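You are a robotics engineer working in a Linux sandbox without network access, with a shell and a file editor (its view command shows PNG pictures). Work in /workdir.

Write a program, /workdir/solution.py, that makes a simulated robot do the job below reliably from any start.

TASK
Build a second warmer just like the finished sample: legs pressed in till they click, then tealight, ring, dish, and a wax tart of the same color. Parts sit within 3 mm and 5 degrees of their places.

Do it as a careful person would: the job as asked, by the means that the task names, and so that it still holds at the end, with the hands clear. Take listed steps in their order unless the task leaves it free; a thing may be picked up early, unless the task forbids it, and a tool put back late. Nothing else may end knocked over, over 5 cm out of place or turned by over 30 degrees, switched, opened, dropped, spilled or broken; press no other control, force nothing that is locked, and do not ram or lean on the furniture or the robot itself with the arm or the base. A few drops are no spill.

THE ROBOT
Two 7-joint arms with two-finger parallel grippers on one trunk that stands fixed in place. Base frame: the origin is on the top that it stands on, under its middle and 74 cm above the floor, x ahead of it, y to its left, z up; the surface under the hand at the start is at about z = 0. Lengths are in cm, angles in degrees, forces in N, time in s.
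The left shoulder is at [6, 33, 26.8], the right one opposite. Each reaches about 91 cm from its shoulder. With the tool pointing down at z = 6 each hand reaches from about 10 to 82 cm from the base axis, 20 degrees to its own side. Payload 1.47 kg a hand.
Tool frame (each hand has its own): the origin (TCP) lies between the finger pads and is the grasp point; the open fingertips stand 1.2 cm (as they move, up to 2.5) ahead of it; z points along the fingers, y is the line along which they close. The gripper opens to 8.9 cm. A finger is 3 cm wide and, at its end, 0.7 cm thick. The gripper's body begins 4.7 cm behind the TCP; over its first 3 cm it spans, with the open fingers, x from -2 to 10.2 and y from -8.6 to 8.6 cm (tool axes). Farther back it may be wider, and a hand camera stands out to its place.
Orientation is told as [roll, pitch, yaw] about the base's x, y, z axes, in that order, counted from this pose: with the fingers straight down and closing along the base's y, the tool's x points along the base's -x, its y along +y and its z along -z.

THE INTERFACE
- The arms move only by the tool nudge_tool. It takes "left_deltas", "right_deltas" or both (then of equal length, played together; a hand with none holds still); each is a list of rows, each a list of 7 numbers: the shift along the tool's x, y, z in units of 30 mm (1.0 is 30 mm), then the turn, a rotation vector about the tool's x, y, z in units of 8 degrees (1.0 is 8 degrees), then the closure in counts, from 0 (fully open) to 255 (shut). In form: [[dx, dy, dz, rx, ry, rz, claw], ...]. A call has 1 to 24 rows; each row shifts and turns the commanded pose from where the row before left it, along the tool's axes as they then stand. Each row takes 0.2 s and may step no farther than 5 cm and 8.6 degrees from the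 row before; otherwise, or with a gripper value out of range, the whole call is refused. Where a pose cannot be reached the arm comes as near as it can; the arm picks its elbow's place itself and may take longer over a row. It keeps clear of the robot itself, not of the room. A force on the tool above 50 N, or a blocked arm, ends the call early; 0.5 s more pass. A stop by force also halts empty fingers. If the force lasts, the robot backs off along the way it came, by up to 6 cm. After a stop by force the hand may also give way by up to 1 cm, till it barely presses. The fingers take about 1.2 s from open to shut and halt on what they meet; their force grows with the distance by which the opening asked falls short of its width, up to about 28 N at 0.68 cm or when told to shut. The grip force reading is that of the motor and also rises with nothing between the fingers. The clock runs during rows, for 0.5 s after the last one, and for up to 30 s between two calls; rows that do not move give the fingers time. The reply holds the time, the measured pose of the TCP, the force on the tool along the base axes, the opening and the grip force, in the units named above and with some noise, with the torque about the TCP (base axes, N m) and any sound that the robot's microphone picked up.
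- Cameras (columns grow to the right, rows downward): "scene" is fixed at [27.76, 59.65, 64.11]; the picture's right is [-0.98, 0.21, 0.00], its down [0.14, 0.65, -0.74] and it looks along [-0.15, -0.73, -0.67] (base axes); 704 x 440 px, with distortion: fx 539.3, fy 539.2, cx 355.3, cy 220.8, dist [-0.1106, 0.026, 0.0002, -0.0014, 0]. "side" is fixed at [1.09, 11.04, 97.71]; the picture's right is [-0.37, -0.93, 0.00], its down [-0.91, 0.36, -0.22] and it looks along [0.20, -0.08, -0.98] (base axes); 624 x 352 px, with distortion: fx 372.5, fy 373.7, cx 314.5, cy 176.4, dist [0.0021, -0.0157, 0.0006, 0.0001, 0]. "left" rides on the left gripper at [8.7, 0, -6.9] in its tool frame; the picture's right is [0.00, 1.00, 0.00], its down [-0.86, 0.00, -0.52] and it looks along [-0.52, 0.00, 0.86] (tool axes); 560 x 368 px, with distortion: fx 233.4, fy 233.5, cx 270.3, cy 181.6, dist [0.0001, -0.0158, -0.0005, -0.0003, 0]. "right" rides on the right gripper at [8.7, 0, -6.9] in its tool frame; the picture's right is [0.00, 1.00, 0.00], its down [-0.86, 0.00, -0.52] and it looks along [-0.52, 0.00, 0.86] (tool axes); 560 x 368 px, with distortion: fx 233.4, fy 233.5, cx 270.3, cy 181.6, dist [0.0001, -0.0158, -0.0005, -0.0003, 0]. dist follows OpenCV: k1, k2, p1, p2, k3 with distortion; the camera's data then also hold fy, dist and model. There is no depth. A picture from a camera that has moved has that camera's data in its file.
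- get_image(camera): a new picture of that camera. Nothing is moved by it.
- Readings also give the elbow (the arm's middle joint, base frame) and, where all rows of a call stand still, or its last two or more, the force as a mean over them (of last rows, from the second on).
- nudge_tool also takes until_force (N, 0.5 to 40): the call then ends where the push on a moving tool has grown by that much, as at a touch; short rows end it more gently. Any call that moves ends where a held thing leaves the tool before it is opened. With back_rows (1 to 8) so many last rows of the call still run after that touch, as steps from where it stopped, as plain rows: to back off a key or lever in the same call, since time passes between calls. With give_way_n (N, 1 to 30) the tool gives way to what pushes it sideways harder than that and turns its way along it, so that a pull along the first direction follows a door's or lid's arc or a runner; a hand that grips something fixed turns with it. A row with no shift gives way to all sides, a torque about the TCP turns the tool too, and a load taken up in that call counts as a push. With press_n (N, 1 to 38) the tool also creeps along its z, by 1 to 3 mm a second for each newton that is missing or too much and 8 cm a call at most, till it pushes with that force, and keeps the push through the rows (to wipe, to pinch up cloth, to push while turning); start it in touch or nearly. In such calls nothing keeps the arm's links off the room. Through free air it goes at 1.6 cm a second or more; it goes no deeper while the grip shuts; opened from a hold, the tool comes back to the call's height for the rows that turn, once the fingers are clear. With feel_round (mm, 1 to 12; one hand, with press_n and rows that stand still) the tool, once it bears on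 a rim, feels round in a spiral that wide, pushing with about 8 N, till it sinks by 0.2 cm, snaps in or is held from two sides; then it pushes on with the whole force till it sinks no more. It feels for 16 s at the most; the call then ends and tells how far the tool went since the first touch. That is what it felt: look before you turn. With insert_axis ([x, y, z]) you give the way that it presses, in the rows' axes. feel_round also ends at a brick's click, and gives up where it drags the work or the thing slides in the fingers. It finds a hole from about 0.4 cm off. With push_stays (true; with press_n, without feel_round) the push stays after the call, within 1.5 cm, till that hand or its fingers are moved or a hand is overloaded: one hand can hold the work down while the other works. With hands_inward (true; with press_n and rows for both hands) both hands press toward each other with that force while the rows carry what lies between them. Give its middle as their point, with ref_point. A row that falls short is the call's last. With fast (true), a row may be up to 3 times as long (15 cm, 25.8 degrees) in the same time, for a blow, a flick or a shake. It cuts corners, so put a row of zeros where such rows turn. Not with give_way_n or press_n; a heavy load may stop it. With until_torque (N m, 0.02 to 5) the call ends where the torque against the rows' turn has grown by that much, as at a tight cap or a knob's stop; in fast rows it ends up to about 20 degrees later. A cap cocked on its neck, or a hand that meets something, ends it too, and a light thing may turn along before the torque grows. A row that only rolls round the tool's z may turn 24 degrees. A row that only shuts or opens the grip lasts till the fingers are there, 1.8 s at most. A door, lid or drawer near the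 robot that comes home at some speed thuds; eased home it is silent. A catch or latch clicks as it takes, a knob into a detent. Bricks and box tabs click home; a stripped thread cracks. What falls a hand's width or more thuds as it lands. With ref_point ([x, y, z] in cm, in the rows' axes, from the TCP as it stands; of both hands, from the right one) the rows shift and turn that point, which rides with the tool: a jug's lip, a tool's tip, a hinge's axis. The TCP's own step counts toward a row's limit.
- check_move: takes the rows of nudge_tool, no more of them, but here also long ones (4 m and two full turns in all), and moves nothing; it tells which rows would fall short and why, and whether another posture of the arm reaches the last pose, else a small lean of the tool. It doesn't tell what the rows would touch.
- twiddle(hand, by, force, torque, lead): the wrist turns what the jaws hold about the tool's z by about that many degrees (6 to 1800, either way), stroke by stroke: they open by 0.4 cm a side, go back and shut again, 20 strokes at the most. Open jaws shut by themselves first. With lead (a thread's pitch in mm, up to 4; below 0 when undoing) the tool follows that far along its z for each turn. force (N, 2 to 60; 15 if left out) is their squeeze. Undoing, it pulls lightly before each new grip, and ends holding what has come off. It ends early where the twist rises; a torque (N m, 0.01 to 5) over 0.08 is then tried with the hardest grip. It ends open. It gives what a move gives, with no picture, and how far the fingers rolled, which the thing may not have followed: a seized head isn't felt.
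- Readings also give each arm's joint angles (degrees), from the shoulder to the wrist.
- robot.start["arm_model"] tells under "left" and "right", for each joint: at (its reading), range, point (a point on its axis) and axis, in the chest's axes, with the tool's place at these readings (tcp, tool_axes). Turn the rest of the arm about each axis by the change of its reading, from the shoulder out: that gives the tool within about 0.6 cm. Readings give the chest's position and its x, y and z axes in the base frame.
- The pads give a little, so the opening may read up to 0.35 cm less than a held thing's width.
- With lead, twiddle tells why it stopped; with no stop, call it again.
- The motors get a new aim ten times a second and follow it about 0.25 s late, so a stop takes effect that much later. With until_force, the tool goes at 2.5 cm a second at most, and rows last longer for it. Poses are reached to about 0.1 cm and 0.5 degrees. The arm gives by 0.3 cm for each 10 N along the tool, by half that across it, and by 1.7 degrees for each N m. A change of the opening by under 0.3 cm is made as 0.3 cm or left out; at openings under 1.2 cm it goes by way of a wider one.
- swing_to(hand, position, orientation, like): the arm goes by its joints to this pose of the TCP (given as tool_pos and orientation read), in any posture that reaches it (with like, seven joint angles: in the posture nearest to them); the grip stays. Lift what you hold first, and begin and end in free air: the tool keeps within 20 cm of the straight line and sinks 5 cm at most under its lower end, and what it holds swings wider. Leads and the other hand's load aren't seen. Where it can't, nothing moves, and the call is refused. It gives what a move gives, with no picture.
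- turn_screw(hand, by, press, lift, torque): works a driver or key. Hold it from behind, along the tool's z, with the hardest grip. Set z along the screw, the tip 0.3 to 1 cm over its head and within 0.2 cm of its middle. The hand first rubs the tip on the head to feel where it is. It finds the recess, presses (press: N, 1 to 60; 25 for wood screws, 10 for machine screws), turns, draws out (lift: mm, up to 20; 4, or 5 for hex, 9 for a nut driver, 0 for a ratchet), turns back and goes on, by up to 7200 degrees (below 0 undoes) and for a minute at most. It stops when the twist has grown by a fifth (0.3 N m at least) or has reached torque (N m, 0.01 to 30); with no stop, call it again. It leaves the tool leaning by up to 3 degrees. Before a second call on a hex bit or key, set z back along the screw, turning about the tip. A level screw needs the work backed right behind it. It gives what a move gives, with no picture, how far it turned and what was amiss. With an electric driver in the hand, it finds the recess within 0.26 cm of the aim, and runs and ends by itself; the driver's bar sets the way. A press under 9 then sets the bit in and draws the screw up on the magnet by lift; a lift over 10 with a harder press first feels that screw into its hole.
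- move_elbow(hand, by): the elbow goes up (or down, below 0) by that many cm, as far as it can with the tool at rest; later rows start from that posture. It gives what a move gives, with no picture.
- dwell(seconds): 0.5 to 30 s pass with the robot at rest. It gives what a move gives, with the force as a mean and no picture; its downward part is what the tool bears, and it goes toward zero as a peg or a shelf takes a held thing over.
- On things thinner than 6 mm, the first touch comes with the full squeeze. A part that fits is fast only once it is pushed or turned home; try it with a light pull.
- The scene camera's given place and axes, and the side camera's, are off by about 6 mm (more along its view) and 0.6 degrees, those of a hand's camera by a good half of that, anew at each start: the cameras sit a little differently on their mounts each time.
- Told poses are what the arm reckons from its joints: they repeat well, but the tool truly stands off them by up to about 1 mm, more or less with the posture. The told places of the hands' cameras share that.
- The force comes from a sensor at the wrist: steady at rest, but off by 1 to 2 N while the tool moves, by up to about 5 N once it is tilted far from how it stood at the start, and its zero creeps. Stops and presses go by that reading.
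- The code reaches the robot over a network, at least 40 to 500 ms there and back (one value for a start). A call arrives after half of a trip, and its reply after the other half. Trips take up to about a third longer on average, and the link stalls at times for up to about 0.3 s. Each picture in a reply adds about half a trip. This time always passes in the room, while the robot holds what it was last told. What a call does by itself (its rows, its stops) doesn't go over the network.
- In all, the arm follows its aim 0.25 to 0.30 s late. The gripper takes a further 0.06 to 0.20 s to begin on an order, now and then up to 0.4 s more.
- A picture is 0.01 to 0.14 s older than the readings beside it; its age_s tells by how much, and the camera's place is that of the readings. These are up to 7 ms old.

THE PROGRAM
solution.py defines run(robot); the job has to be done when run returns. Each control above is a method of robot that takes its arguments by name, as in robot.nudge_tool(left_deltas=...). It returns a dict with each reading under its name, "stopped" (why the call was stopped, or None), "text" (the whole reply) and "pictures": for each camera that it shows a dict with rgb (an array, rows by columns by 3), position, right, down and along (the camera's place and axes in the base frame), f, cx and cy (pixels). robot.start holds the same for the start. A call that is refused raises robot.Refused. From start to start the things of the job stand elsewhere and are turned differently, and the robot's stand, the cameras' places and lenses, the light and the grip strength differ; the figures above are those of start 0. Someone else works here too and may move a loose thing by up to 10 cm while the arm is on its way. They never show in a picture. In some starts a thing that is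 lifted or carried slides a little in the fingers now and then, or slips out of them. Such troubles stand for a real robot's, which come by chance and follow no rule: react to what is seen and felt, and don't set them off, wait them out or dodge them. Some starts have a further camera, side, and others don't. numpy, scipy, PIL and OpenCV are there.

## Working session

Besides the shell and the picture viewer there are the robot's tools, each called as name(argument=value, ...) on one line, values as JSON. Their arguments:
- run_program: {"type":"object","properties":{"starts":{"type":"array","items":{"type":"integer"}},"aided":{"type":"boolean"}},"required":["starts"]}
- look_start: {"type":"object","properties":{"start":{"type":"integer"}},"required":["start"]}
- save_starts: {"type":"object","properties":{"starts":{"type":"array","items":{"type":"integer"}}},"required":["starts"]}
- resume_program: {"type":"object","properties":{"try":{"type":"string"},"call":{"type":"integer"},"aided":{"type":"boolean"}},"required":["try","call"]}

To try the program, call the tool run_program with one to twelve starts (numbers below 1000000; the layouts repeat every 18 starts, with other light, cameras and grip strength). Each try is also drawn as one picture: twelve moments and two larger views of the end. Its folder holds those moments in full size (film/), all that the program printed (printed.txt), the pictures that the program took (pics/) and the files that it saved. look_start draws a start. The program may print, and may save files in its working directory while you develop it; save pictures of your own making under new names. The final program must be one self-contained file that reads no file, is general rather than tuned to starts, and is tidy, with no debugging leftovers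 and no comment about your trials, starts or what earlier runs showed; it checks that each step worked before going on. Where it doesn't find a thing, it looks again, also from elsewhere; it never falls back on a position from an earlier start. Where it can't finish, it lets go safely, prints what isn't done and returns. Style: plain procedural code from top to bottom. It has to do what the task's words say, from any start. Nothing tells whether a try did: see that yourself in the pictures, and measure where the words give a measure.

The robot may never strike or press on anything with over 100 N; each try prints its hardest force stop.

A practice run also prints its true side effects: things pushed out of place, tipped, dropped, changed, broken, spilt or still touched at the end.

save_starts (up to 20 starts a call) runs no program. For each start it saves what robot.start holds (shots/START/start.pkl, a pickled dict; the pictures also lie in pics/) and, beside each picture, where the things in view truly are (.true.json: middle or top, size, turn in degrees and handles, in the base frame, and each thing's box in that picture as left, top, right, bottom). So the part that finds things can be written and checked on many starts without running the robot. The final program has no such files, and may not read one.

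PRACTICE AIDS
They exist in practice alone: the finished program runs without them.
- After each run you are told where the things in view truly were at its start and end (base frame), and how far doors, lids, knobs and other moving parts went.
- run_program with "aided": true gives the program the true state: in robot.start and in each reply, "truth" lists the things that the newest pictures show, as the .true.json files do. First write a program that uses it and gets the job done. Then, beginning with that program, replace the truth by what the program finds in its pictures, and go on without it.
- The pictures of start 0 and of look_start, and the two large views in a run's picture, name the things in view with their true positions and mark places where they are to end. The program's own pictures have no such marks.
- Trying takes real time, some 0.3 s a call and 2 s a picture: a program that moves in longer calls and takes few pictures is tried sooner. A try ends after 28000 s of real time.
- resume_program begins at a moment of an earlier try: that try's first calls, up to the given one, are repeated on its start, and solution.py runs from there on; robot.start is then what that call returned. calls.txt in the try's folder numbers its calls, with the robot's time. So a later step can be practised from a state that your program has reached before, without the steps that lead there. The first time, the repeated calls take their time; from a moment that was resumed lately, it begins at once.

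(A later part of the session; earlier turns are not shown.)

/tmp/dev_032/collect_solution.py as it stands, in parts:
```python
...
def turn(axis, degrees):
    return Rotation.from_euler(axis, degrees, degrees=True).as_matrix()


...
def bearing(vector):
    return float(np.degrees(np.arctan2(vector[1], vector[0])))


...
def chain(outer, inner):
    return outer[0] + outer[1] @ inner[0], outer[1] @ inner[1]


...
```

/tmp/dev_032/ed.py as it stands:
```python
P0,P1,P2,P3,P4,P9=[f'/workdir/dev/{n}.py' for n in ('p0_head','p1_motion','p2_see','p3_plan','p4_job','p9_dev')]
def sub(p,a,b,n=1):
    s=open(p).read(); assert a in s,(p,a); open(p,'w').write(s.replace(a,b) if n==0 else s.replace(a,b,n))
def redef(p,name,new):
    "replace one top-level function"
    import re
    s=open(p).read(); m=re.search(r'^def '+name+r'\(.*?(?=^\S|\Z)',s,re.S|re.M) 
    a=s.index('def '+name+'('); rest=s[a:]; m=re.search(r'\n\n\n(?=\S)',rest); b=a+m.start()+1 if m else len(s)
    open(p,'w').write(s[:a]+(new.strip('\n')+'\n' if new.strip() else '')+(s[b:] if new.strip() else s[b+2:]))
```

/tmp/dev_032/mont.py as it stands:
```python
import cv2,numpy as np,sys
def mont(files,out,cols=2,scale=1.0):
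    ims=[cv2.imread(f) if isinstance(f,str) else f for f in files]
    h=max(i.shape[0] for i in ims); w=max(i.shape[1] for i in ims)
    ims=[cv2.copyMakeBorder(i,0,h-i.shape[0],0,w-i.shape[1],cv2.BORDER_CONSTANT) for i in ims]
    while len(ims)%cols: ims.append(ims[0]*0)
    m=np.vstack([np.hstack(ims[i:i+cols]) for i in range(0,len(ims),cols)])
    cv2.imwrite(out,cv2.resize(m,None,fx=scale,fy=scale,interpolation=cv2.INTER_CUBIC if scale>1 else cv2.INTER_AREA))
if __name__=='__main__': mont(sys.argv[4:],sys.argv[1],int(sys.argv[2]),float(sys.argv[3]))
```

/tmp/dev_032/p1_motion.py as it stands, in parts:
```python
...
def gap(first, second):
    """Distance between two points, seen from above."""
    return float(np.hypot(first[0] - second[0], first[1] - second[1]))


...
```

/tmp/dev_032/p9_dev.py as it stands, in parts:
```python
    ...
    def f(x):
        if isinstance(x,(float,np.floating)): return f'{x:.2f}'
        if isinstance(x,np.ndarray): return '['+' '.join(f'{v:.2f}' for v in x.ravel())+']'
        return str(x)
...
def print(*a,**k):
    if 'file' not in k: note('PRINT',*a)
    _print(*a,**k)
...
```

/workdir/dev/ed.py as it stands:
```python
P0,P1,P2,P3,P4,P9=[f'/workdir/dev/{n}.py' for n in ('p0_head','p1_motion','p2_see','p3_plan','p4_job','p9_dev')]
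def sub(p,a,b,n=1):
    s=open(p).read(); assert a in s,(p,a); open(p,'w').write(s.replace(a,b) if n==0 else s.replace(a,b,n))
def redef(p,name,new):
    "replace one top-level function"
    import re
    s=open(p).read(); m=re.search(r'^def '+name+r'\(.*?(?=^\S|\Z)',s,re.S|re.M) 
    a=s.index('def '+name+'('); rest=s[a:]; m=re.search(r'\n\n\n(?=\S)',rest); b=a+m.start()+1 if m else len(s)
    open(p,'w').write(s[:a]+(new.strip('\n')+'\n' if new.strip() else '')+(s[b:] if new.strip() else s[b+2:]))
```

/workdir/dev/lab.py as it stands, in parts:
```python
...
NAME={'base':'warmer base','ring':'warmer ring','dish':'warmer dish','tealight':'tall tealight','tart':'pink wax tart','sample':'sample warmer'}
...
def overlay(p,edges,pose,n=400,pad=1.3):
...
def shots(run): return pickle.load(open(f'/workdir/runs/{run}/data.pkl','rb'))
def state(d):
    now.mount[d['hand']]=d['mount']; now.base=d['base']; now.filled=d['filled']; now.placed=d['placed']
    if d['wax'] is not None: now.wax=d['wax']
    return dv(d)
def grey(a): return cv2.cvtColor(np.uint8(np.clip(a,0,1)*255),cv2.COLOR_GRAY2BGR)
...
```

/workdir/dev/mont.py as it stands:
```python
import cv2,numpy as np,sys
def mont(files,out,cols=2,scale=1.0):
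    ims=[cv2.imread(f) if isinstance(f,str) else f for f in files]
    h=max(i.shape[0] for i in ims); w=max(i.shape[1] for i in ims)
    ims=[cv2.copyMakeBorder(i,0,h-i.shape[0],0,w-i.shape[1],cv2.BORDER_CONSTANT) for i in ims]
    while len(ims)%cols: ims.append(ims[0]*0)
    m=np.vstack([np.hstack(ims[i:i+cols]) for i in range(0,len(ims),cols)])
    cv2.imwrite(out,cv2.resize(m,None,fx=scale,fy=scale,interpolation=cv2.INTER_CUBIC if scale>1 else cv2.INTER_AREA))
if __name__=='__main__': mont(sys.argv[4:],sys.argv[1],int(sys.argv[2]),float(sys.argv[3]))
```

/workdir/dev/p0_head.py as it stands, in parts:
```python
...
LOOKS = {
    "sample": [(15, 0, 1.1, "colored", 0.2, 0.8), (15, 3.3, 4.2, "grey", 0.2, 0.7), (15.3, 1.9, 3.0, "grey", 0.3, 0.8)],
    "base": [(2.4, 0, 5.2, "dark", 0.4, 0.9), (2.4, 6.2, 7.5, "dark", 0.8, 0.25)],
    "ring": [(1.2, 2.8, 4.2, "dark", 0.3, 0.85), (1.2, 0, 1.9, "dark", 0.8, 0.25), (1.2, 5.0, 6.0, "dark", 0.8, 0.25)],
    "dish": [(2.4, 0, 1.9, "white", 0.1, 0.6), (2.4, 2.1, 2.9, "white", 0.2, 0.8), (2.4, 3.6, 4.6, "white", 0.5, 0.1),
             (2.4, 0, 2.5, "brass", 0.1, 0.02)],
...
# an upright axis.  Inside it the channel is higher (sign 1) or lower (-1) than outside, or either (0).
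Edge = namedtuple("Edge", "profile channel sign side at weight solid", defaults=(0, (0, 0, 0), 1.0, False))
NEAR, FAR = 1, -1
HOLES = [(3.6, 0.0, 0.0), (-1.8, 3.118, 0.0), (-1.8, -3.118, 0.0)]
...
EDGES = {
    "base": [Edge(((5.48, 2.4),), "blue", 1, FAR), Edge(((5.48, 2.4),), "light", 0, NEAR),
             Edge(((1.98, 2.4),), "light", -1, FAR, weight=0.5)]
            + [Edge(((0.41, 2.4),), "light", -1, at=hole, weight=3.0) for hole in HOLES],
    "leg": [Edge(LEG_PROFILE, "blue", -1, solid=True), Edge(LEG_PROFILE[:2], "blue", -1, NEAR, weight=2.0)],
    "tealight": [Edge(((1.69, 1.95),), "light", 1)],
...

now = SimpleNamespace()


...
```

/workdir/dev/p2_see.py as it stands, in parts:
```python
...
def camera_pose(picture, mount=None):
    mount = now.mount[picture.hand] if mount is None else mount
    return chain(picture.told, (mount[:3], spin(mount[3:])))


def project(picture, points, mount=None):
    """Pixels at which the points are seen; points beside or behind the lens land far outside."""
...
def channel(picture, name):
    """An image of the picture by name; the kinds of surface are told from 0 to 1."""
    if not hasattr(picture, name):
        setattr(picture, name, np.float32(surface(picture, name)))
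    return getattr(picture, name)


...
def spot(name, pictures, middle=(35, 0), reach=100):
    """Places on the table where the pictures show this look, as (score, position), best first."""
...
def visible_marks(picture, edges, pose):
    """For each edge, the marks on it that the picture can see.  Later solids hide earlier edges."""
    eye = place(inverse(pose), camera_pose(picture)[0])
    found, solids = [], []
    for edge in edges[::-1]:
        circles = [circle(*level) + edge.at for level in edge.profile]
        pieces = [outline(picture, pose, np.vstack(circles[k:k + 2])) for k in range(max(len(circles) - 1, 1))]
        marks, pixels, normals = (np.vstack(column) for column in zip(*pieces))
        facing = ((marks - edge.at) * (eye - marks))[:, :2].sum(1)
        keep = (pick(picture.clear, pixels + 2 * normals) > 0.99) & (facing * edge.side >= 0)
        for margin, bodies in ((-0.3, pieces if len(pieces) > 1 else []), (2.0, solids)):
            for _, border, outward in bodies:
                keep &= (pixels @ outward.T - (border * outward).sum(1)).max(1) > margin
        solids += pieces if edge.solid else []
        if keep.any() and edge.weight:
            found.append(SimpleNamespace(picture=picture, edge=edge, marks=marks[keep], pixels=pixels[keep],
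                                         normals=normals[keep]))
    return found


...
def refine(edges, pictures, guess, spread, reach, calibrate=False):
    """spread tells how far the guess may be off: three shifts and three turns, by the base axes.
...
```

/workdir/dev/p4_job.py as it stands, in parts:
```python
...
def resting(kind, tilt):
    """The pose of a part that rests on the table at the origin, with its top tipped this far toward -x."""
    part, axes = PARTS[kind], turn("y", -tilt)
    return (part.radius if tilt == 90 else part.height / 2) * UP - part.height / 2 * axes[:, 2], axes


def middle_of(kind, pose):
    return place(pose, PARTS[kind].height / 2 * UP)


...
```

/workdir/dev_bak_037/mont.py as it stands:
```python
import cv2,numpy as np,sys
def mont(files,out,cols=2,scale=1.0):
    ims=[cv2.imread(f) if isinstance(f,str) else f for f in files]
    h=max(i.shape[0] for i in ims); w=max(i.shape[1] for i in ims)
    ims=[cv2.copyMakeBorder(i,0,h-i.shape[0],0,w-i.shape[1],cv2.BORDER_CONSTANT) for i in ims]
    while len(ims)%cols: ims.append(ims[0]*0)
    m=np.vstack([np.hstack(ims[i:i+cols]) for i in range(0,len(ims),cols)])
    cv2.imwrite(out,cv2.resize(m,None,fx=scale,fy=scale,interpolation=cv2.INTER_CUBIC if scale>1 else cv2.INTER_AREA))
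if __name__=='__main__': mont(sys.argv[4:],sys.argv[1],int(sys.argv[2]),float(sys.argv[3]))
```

View /workdir/dev/v.png

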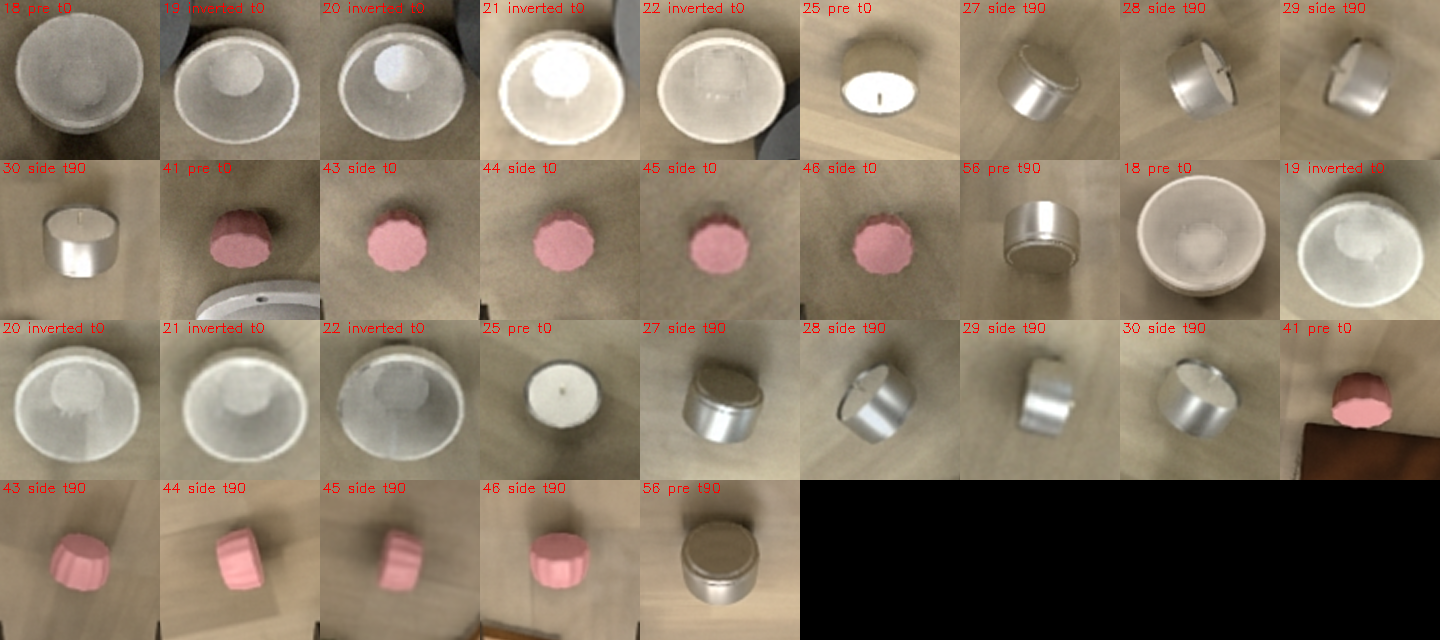

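```bash
cd /workdir; python3 - <<'EOF'
import sys; sys.path.insert(0,'/workdir/dev')
from lab import *
from mont import mont
ims=[]
for run in ('040_start1','040_start7'):
    D=shots(run)
    print([(i,len(d['truth'] or [])) for i,d in enumerate(D)][52:])
    for i in (58,59,60,61,62,63): ims.append(D[i]['rgb'][...,::-1].copy())
mont(ims,'dev/v.png',4,0.7)
EOF
```

```text
[(52, 8), (53, 9), (54, 8), (55, 12), (56, 13), (57, 11), (58, 0), (59, 0), (60, 0), (61, 0), (62, 0), (63, 0), (64, 0), (65, 0), (66, 0), (67, 0), (68, 0), (69, 0), (70, 0), (71, 0), (72, 0), (73, 0), (74, 0), (75, 0)]
[(52, 8), (53, 9), (54, 8), (55, 10), (56, 9), (57, 11), (58, 0), (59, 0), (60, 0), (61, 0), (62, 0), (63, 0), (64, 0), (65, 0), (66, 0), (67, 0), (68, 0), (69, 0), (70, 0), (71, 0), (72, 0), (73, 0), (74, 0), (75, 0)]
```

View /workdir/dev/v.png

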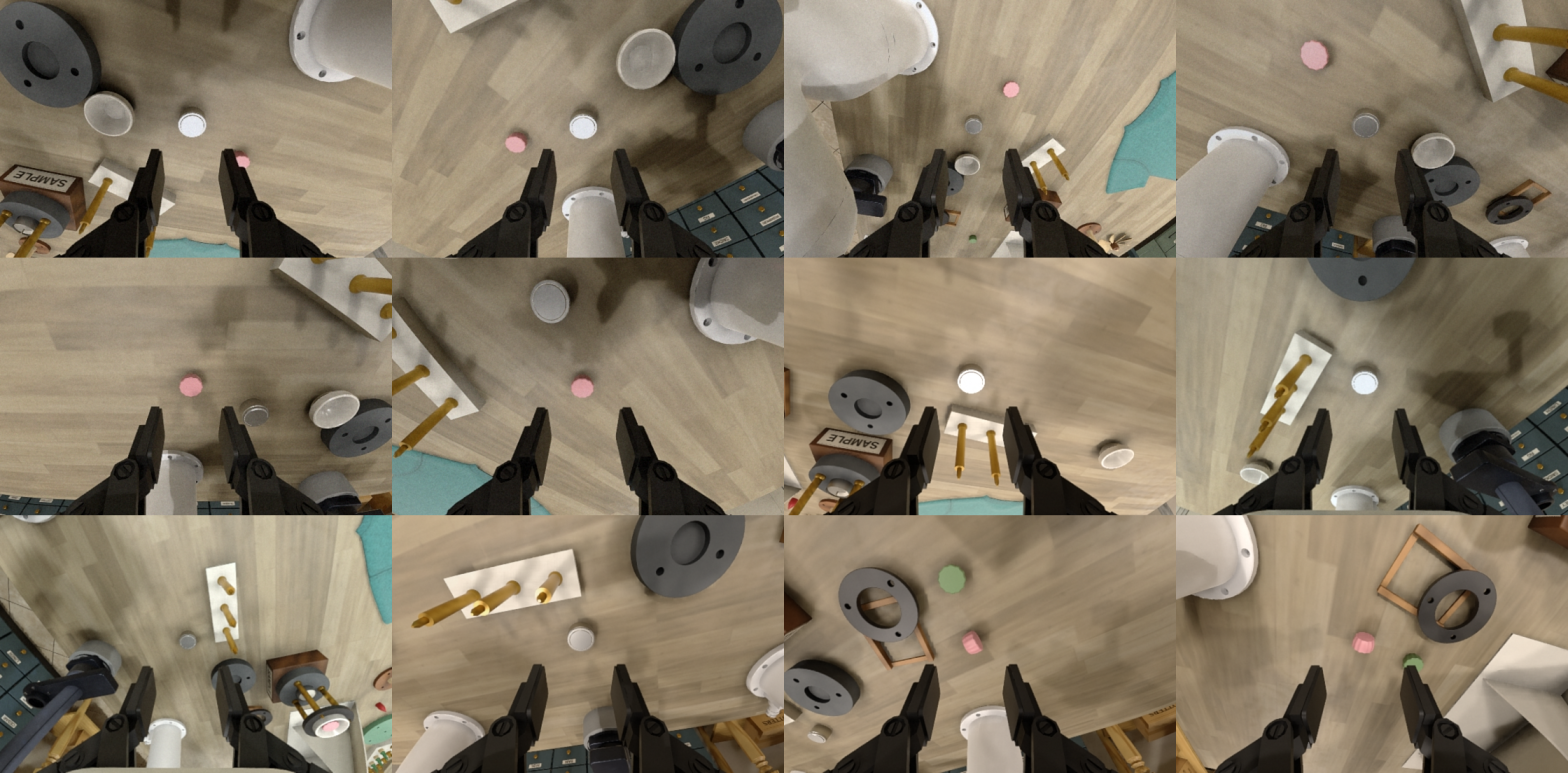

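```bash
cd /workdir; cat > dev/e_tip2.py <<'EOF'
import sys; sys.path.insert(0,'/workdir/dev')
from lab import *
from mont import mont
def cropc(p,img,P,half=3.2,n=150):
    uv=project(p,np.array([P]))[0]; dist=np.linalg.norm(np.array(P)-camera_pose(p)[0]); r=half*233/dist
    M=np.array([[2*r/n,0,uv[0]-r],[0,2*r/n,uv[1]-r]])
    return cv2.warpAffine(img,M,(n,n),flags=cv2.INTER_CUBIC|cv2.WARP_INVERSE_MAP)
if __name__=='__main__':
    cols=[]
    for run,idx,P in (('040_start1',(58,59,61),(22,20,1.05)),('040_start7',(58,61),(22.08,0,1.05)),('040_start1',(27,28),(30.1,-35.8,1.9)),('040_start7',(27,29),(22,19.8,1.9)),('040_start1',(24,),(32.1,29.4,1.1))):
        D=shots(run)
        for i in idx:
            p=state(D[i]); b=p.blue/(p.light+0.03)
            cols.append(np.vstack([cropc(p,im,P) for im in (p.rgb[...,::-1].copy(),grey(p.light/2),grey(b*2+0.4),grey(1-channel(p,'wood')))]))
    cv2.imwrite('dev/v.png',np.hstack(cols))
EOF
python3 dev/e_tip2.py
```

```text
(no output)
```

View /workdir/dev/v.png

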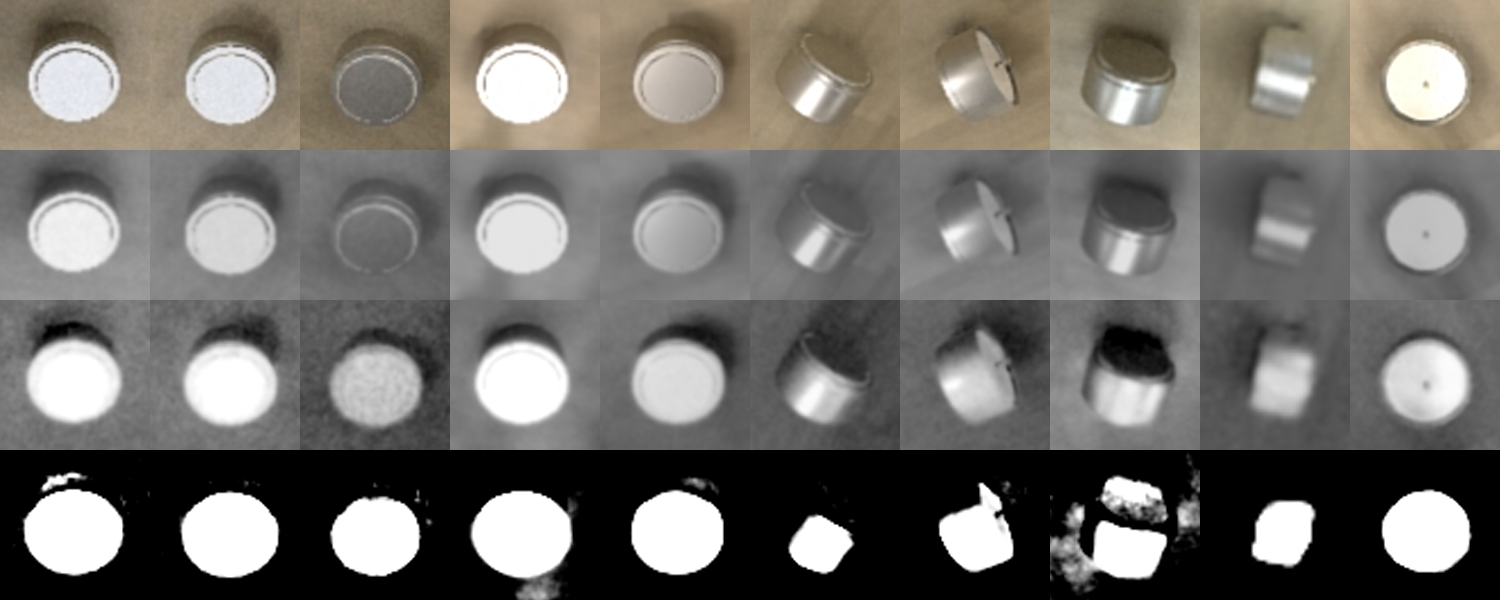

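```bash
cd /workdir; python3 - <<'EOF'
import sys; sys.path.insert(0,'/workdir/dev')
from lab import *
from mont import mont
from e_tip2 import cropc
D=shots('037_start143'); P=np.array([37.3,-56.2,1.0])
ims=[];pics=[]
for i,d in enumerate(D):
    if i<37: continue
    p=state(d); e=camera_pose(p)[0]-P; uv=project(p,P[None])[0]
    if np.linalg.norm(e)<45 and 30<uv[0]<530 and 30<uv[1]<330 and p.clear[int(uv[1]),int(uv[0])]:
        im=cropc(p,p.rgb[...,::-1].copy(),P,4,220); cv2.putText(im,f"{i} {np.linalg.norm(e):.0f} {np.degrees(np.arccos(e[2]/np.linalg.norm(e))):.0f}",(2,12),0,0.45,(0,0,255),1); ims.append(im)
for run,i in (('039_start0',33),('039_start5',35)):
    d=shots(run)[i]; p=state(d); t=[t for t in d['truth'] if 'dish' in t['name']][0]
    ims.insert(0,cropc(p,p.rgb[...,::-1].copy(),np.array(t['centre']),4,220))
mont(ims[:14],'dev/v.png',7); print(len(ims))
EOF
```

```text
22
```

View /workdir/dev/v.png

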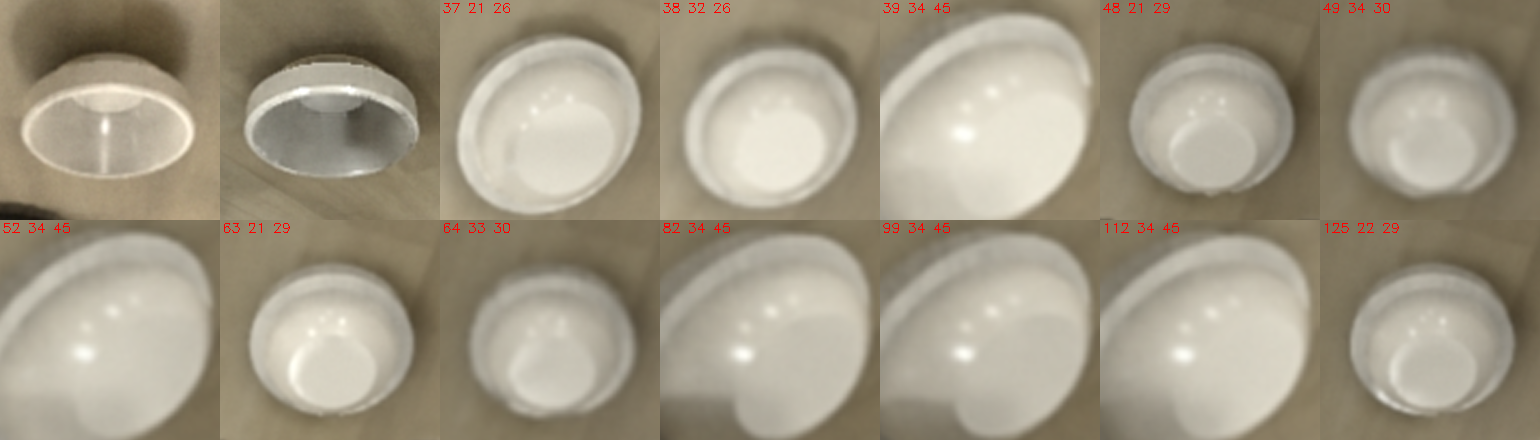

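```bash
cd /workdir; cat > /tmp/e3.py <<'EOF'
import sys; sys.path.insert(0,'/workdir/dev')
from ed import *
sub(P0,'''Edge = namedtuple("Edge", "profile channel sign side at weight solid", defaults=(0, (0, 0, 0), 1.0, False))
NEAR, FAR = 1, -1''','''# It may count only on its near or far side, or only when seen from above or below.
Edge = namedtuple("Edge", "profile channel sign side at weight solid face", defaults=(0, (0, 0, 0), 1.0, False, 0))
NEAR, FAR, ABOVE, BELOW = 1, -1, 1, -1''')
sub(P0,'''
now = SimpleNamespace()''','''
# The same for parts that have been dropped, and may have landed any way up.
DROPPED_EDGES = {
    "tealight": [Edge(((1.9, 0.0), (1.9, 2.1)), "blue", 0, weight=0.5), Edge(((1.88, 0.0),), "blue", 0, face=BELOW),
                 Edge(((1.69, 1.95),), "light", 0, face=ABOVE), Edge(((0.08, 2.0), (0.08, 2.6)), "light", -1, weight=4.0, face=ABOVE)],
    "dish": [Edge(((3.0, 1.6), (3.0, 2.6)), "light", 1), Edge(((2.69, 2.6),), "light", -1, face=ABOVE),
             Edge(((1.5, 0.0),), "light", 0, face=BELOW)],
    "tart": EDGES["tart"],
}

now = SimpleNamespace()''')
sub(P2,'''(facing * edge.side >= 0)
''','''(facing * edge.side >= 0)
        keep &= (eye - marks)[:, 2] * edge.face >= 0
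''')
EOF
python3 /tmp/e3.py; cat > dev/e_tip3.py <<'EOF'
import sys,time; sys.path.insert(0,'/workdir/dev')
from lab import *
from mont import mont
SETS=[('tealight','039_start0',(21,22,24),(30,-35.9),90),('tealight','039_start5',(21,22,24),(22.4,-43.7),90),
('tealight','040_start1',(27,28,30),(30.1,-35.8),90),('tealight','040_start7',(27,28,30),(22,19.8),90),
('tealight','040_start1',(58,59,61),(22,20),180),('tealight','040_start7',(58,59,61),(22.1,0),180),
('tealight','040_start1',(23,24,25),(32.1,29.4),0),('tealight','040_start7',(23,24,25),(9.3,9),0),('tealight','039_start0',(17,18,19),(10.3,1),0),('tealight','039_start5',(17,18,19),(15.3,-.1),0),
('tart','039_start5',(30,31,33),None,90),('tart','040_start7',(43,44,46),(26,-40),90),('tart','040_start1',(43,44,46),(26.6,29.3),0),('tart','039_start0',(28,29,31),(24.7,23.3),0),('tart','040_start7',(39,40,41),(41.3,-6.2),0),
('dish','040_start1',(19,20,22),(23.1,9.5),0),('dish','040_start7',(19,20,22),(31,31.2),0),('dish','037_start143',(37,48,49),(37.3,-56.2),180)]
cache={}
def load(run,idx):
    D=cache.setdefault(run,None) or shots(run); cache[run]=D
    return [state(D[i]) for i in idx],D[idx[0]]
if __name__=='__main__':
  ims=[]
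  for kind,run,idx,P,tt in SETS:
    if len(sys.argv)>1 and kind not in sys.argv: continue
    pics,d=load(run,idx)
    t=[t for t in d['truth'] or [] if t['name']==NAME[kind]]
    P=np.array([*(P or t[0]['centre'][:2]),0.0]); t0=time.time(); out=[]; best=None
    for tilt in (0,90,180):
        if kind=='dish' and tilt==90: continue
        fits=[refine(DROPPED_EDGES[kind],pics,chain((P+[.3,-.2,0],turn('z',a)),resting(kind,tilt)),(1,1,0,0,0,15*(tilt==90)),6) for a in range(0,360,30 if tilt==90 else 360)]
        q,pose=max(fits,key=lambda r:r[0]); s=f"{'*' if tilt==tt else ' '}{tilt}: {q:.2f}"
        if tilt==tt: best=pose; s+=f" err {(middle_of(kind,pose)-P)[:2]}"
        if tilt==90: s+=f" dir {bearing(pose[1][:,2]):.0f} opp {max([f[0] for f in fits if f[1][1][:,2]@pose[1][:,2]<0]):.2f}"
        out.append(s)
    print(kind,run[-8:],'|'.join(out),'yaw',t and t[0]['yaw'],f'{time.time()-t0:.1f}s')
    if tt: ims+=[overlay(p,DROPPED_EDGES[kind],best,170) for p in pics]
  mont(ims,'dev/v.png',9)
EOF
python3 dev/e_tip3.py
```

```text
tealight 9_start0  0: 0.22|*90: 0.50 err [0.21 0.06] dir -91 opp 0.32| 180: 0.20 yaw 0.0 0.5s
tealight 9_start5  0: 0.26|*90: 0.37 err [0.02 0.02] dir -137 opp 0.32| 180: 0.21 yaw 135.0 0.6s
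tealight 0_start1  0: 0.23|*90: 0.44 err [ 0.08 -0.08] dir -90 opp 0.25| 180: 0.21 yaw 179.0 0.6s
tealight 0_start7  0: 0.26|*90: 0.47 err [0.07 0.17] dir 1 opp 0.41| 180: 0.25 yaw 90.0 0.5s
tealight 0_start1  0: 0.30| 90: 0.29 dir -153 opp 0.27|*180: 0.73 err [-0.14 -0.16] yaw [] 0.5s
tealight 0_start7  0: 0.30| 90: 0.28 dir 152 opp 0.25|*180: 0.67 err [-0.03 -0.11] yaw [] 0.5s
tealight 0_start1 *0: 0.67 err [-0.02 -0.05]| 90: 0.22 dir -160 opp 0.21| 180: 0.21 yaw -25.0 0.5s
tealight 0_start7 *0: 0.68 err [0.08 0.15]| 90: 0.28 dir 127 opp 0.24| 180: 0.32 yaw -33.0 0.5s
tealight 9_start0 *0: 0.73 err [0.08 0.06]| 90: 0.29 dir 180 opp 0.21| 180: 0.22 yaw -114.0 0.6s
tealight 9_start5 *0: 0.69 err [ 0.11 -0.05]| 90: 0.30 dir -101 opp 0.20| 180: 0.20 yaw 92.0 0.5s
tart 9_start5  0: 0.44|*90: 0.61 err [0.06 0.03] dir 91 opp 0.53| 180: 0.28 yaw 0.0 0.2s
tart 0_start7  0: 0.35|*90: 0.73 err [0.05 0.02] dir -89 opp 0.60| 180: 0.25 yaw -179.0 0.2s
tart 0_start1 *0: 0.81 err [ 0.06 -0.17]| 90: 0.57 dir -143 opp 0.49| 180: 0.39 yaw 90.0 0.2s
tart 9_start0 *0: 0.80 err [0.15 0.03]| 90: 0.43 dir 82 opp 0.39| 180: 0.29 yaw -168.0 0.2s
tart 0_start7 *0: 0.76 err [0.05 0.07]| 90: 0.51 dir -135 opp 0.51| 180: 0.59 yaw -91.0 0.2s
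dish 0_start1 *0: 0.72 err [ 0.04 -0.21]| 180: 0.24 yaw 178.0 0.1s
dish 0_start7 *0: 0.86 err [0.12 0.16]| 180: 0.19 yaw 151.0 0.1s
dish start143  0: 0.20|*180: 0.17 err [-0.37  0.17] yaw [] 0.1s
```

View /workdir/dev/v.png

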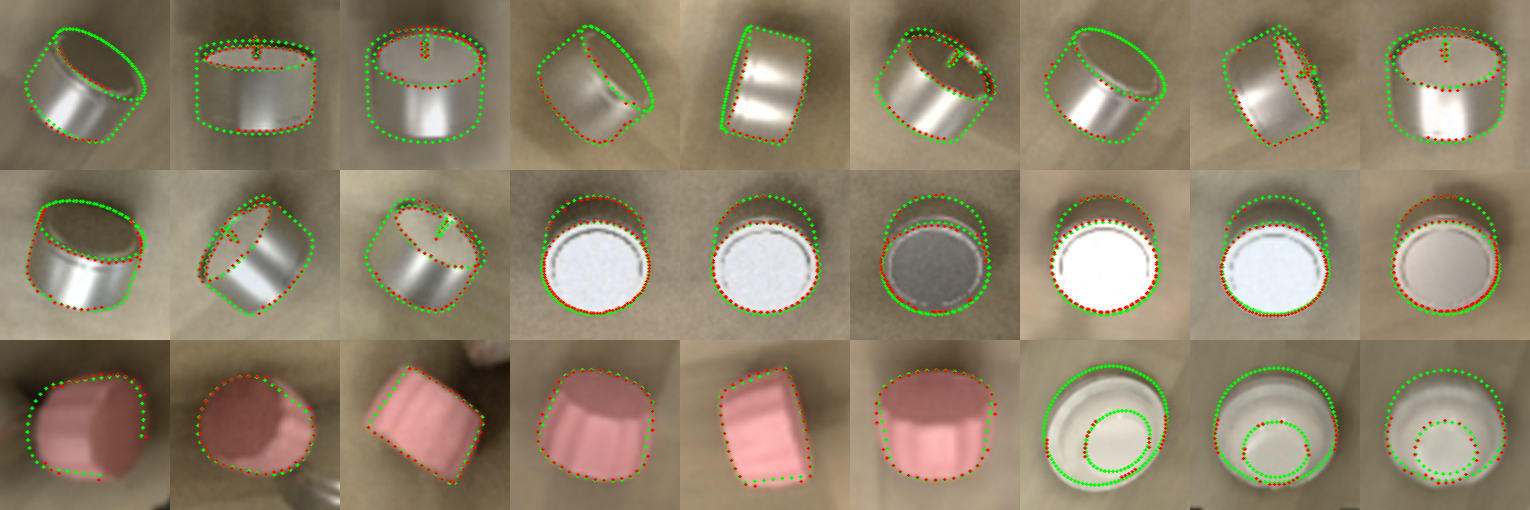

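```bash
cd /workdir; python3 - <<'EOF'
import sys; sys.path.insert(0,'/workdir/dev')
from e_tip3 import *
pics,d=load('037_start143',(48,63,125,49,52,39))
P=np.array([37.3,-56.2,0]); ims=[]
for name,E in (('a',DROPPED_EDGES['dish']),('b',[Edge(((2.9,1.6),(3.0,2.6)),'blue',1),Edge(((1.5,0.0),),'light',0)]),('c',[Edge(((2.75,1.6),(3.0,2.6)),'blue',1)]),('d',[Edge(((1.5,0),(2.9,1.6),(2.9,2.6)),'blue',1)])):
  for zs in (0,0.5):
    q,pose=refine(E,pics[:4],chain((P,np.eye(3)),resting('dish',180)),(1,1,zs,0,0,0),6); print(name,zs,q,pose[0],now.swell)
    if zs==0: ims+=[overlay(p,E,pose,250) for p in pics]
mont(ims[:12]+ims[18:],'dev/v.png',6)
EOF
```

```text
a 0 0.8322322107417323 [ 36.55 -55.84   2.6 ] [-0.05  0.    0.18]
a 0.5 0.8296444766171329 [ 36.53 -55.83   2.57] [-0.    0.    0.21]
b 0 0.8025537224807919 [ 36.5  -55.82   2.6 ] [0.52 0.12]
b 0.5 0.7929338315418144 [ 36.51 -55.82   2.62] [0.51 0.11]
c 0 0.5926142467151989 [ 36.28 -55.77   2.6 ] [0.42]
c 0.5 0.7304310831990275 [ 36.78 -55.97   3.36] [0.09]
d 0 0.8177817208426339 [ 36.54 -55.85   2.6 ] [0.8]
d 0.5 0.8988125377706349 [ 36.8  -55.98   3.12] [0.24]
```

View /workdir/dev/v.png

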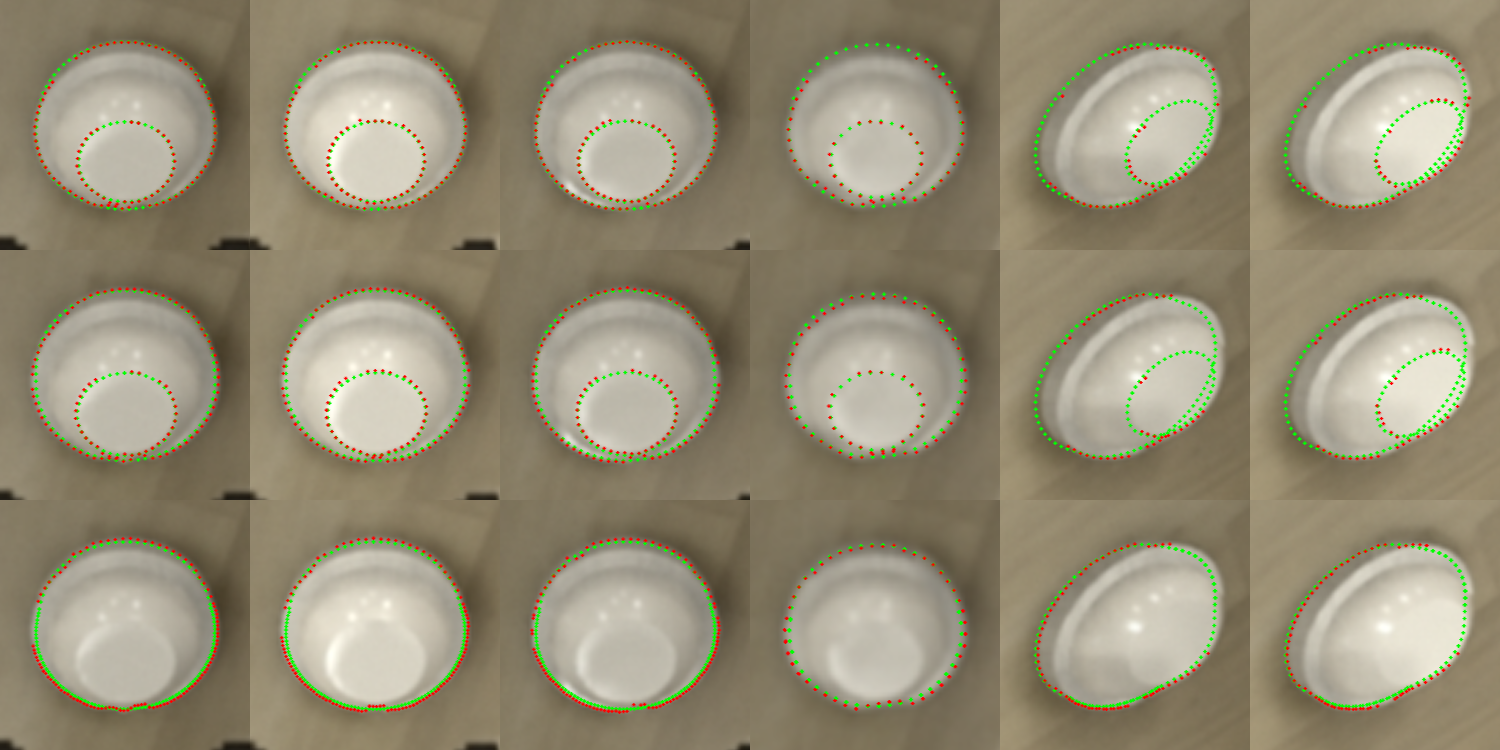

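```bash
cd /workdir; python3 - <<'EOF'
import sys; sys.path.insert(0,'/workdir/dev')
from e_tip3 import *
W=Edge(((0.08, 2.0), (0.08, 2.6)), "light", -1, weight=4.0, face=ABOVE)
V={'now':DROPPED_EDGES['tealight'],
'light':[Edge(((1.9,0.0),(1.9,2.1)),"light",0,weight=0.5),Edge(((1.88,0.0),),"light",0,face=BELOW),Edge(((1.69,1.95),),"light",0,face=ABOVE),W],
'both':[Edge(((1.9,0.0),(1.9,2.1)),"light",0,weight=0.3),Edge(((1.9,0.0),(1.9,2.1)),"blue",1,weight=0.3),Edge(((1.85,0.0),),"blue",0,face=BELOW),Edge(((1.69,1.95),),"light",0,face=ABOVE),W],
'grey':[Edge(((1.9,0.0),(1.9,2.1)),"light",0,weight=0.5),Edge(((1.85,0.0),),"blue",0,face=BELOW,weight=0.5),Edge(((1.75,0.0),),"light",0,face=BELOW,weight=0.5),Edge(((1.69,1.95),),"light",0,face=ABOVE),W._replace(weight=6.0)]}
for name,E in V.items():
  print(name)
  for kind,run,idx,P,tt in SETS[:8]:
    pics,d=load(run,idx); P=np.array([*P,0.0]); out=[]
    for off in ([.3,-.2,0],[5,4,0]):
      for tilt in (0,90,180):
        fits=[refine(E,pics,chain((P+off,turn('z',a)),resting(kind,tilt)),(1,1,0,0,0,15*(tilt==90)),6) for a in range(0,360,30 if tilt==90 else 360)]
        q,pose=max(fits,key=lambda r:r[0]); s=f"{'*' if tilt==tt and off[0]<1 else ' '}{q:.2f}"
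        if tilt==90 and tt==90 and off[0]<1: s+=f" dir {bearing(pose[1][:,2]):4.0f} opp {max([f[0] for f in fits if f[1][1][:,2]@pose[1][:,2]<0]):.2f}"
        out.append(s)
    print('  ',' '.join(out[:3]),' bare',max(out[3:]))
# looks
for zone in ([(2.6,0,1.0,'grey',0.3,0.8),(2.6,2.7,3.7,'grey',0.5,0.15)],[(2.8,0,1.1,'grey',0.2,0.7),(2.8,2.7,3.7,'grey',0.4,0.1)]):
  LOOKS['x']=zone; print(zone)
  for kind,run,idx,P,tt in SETS[:6]:
    D=cache[run]; P=np.array([*P,0.0]); o=[]
    for pics in [[state(D[i])] for i in idx]+[[state(D[i]) for i in idx]]:
        sp=spot('x',pics,P,13); k=int(np.argmin([gap(p,P) for s,p in sp])) if sp else None
        o.append(f"{sp[k][0]:.2f} r{k} e{gap(sp[k][1],P):.1f}" if sp else '-')
    sv=[i for i,d in enumerate(D) if str(d.get('tag','')).startswith('survey') and i>idx[0]][:8]
    if sv:
        pics=[state(D[i]) for i in sv]; sp=spot('x',pics); k=int(np.argmin([gap(p,P) for s,p in sp])); s0=[round(float(s),2) for s,p in spot('tealight',pics) if gap(p,P)<2]
        o.append(f"SURVEY {sp[k][0]:.2f} r{k} e{gap(sp[k][1],P):.1f} top {sp[0][0]:.2f} old {s0}")
    print('  ',tt,' | '.join(o))
EOF
```

```text
now
    0.22 *0.50 dir  -91 opp 0.32  0.20  bare  0.07
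    0.26 *0.37 dir -137 opp 0.32  0.21  bare  0.03
    0.23 *0.44 dir  -90 opp 0.25  0.21  bare  0.08
    0.26 *0.47 dir    1 opp 0.41  0.25  bare  0.02
    0.30  0.29 *0.73  bare  0.06
    0.30  0.28 *0.67  bare  0.24
   *0.67  0.22  0.21  bare  0.10
   *0.68  0.28  0.32  bare  0.07
light
    0.26 *0.56 dir  -91 opp 0.44  0.28  bare  0.08
    0.27 *0.52 dir -134 opp 0.40  0.34  bare  0.05
    0.27 *0.50 dir  -88 opp 0.41  0.32  bare  0.11
    0.29 *0.52 dir  180 opp 0.51  0.40  bare  0.03
    0.33  0.29 *0.71  bare  0.11
    0.33  0.28 *0.68  bare  0.23
   *0.71  0.30  0.27  bare  0.09
   *0.72  0.30  0.46  bare  0.08
both
    0.23 *0.50 dir  -91 opp 0.36  0.24  bare  0.07
    0.24 *0.41 dir -136 opp 0.35  0.22  bare  0.03
    0.25 *0.44 dir  -88 opp 0.31  0.21  bare  0.07
    0.25 *0.44 dir    1 opp 0.43  0.25  bare  0.02
    0.31  0.28 *0.70  bare  0.06
    0.30  0.26 *0.66  bare  0.17
   *0.65  0.23  0.23  bare  0.09
   *0.66  0.26  0.38  bare  0.07
grey
    0.26 *0.57 dir  -90 opp 0.41  0.25  bare  0.10
    0.24 *0.43 dir -136 opp 0.35  0.28  bare  0.03
    0.27 *0.51 dir  -88 opp 0.35  0.26  bare  0.10
    0.28 *0.49 dir    1 opp 0.43  0.30  bare  0.03
    0.29  0.31 *0.70  bare  0.07
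    0.29  0.29 *0.64  bare  0.21
   *0.74  0.28  0.25  bare  0.13
   *0.74  0.28  0.45  bare  0.10
[(2.6, 0, 1.0, 'grey', 0.3, 0.8), (2.6, 2.7, 3.7, 'grey', 0.5, 0.15)]
   90 0.78 r0 e0.7 | 0.85 r0 e0.4 | 0.81 r0 e1.0 | 0.93 r0 e0.4 | SURVEY 0.94 r0 e0.2 top 0.94 old [0.43]
   90 0.78 r0 e0.1 | 0.79 r0 e0.1 | 0.79 r0 e0.7 | 0.92 r0 e0.2 | SURVEY 0.84 r1 e0.3 top 0.87 old [0.3]
   90 0.77 r0 e0.7 | 0.79 r0 e0.1 | 0.80 r0 e0.7 | 0.92 r0 e0.4 | SURVEY 0.95 r0 e0.3 top 0.95 old [0.42]
   90 0.78 r0 e0.8 | 0.80 r0 e0.5 | 0.79 r0 e0.1 | 0.92 r0 e0.5 | SURVEY 0.93 r0 e0.5 top 0.93 old [0.69]
   180 0.81 r0 e1.1 | 0.81 r0 e1.1 | 0.81 r0 e0.8 | 0.92 r0 e0.6 | SURVEY 0.95 r0 e0.3 top 0.95 old [0.74]
   180 0.81 r0 e1.1 | 0.80 r0 e0.4 | 0.81 r0 e0.9 | 0.93 r0 e0.7 | SURVEY 0.94 r0 e0.8 top 0.94 old [0.84]
[(2.8, 0, 1.1, 'grey', 0.2, 0.7), (2.8, 2.7, 3.7, 'grey', 0.4, 0.1)]
   90 0.79 r0 e0.4 | 0.85 r0 e0.4 | 0.81 r0 e0.7 | 0.93 r0 e0.4 | SURVEY 0.94 r0 e0.4 top 0.94 old [0.43]
   90 0.79 r0 e0.1 | 0.80 r0 e0.4 | 0.79 r0 e0.5 | 0.92 r0 e0.2 | SURVEY 0.87 r0 e0.3 top 0.87 old [0.3]
   90 0.78 r0 e0.4 | 0.79 r0 e0.2 | 0.80 r0 e1.0 | 0.92 r0 e0.4 | SURVEY 0.96 r0 e0.3 top 0.96 old [0.42]
   90 0.68 r0 e1.2 | 0.79 r0 e0.5 | 0.79 r0 e0.5 | 0.89 r0 e0.9 | SURVEY 0.92 r0 e0.6 top 0.92 old [0.69]
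   180 0.81 r0 e1.2 | 0.81 r0 e1.1 | 0.81 r0 e0.9 | 0.92 r0 e0.4 | SURVEY 0.95 r0 e0.3 top 0.95 old [0.74]
   180 0.81 r0 e0.8 | 0.80 r0 e0.4 | 0.82 r0 e1.2 | 0.93 r0 e0.4 | SURVEY 0.94 r0 e0.5 top 0.94 old [0.84]
```

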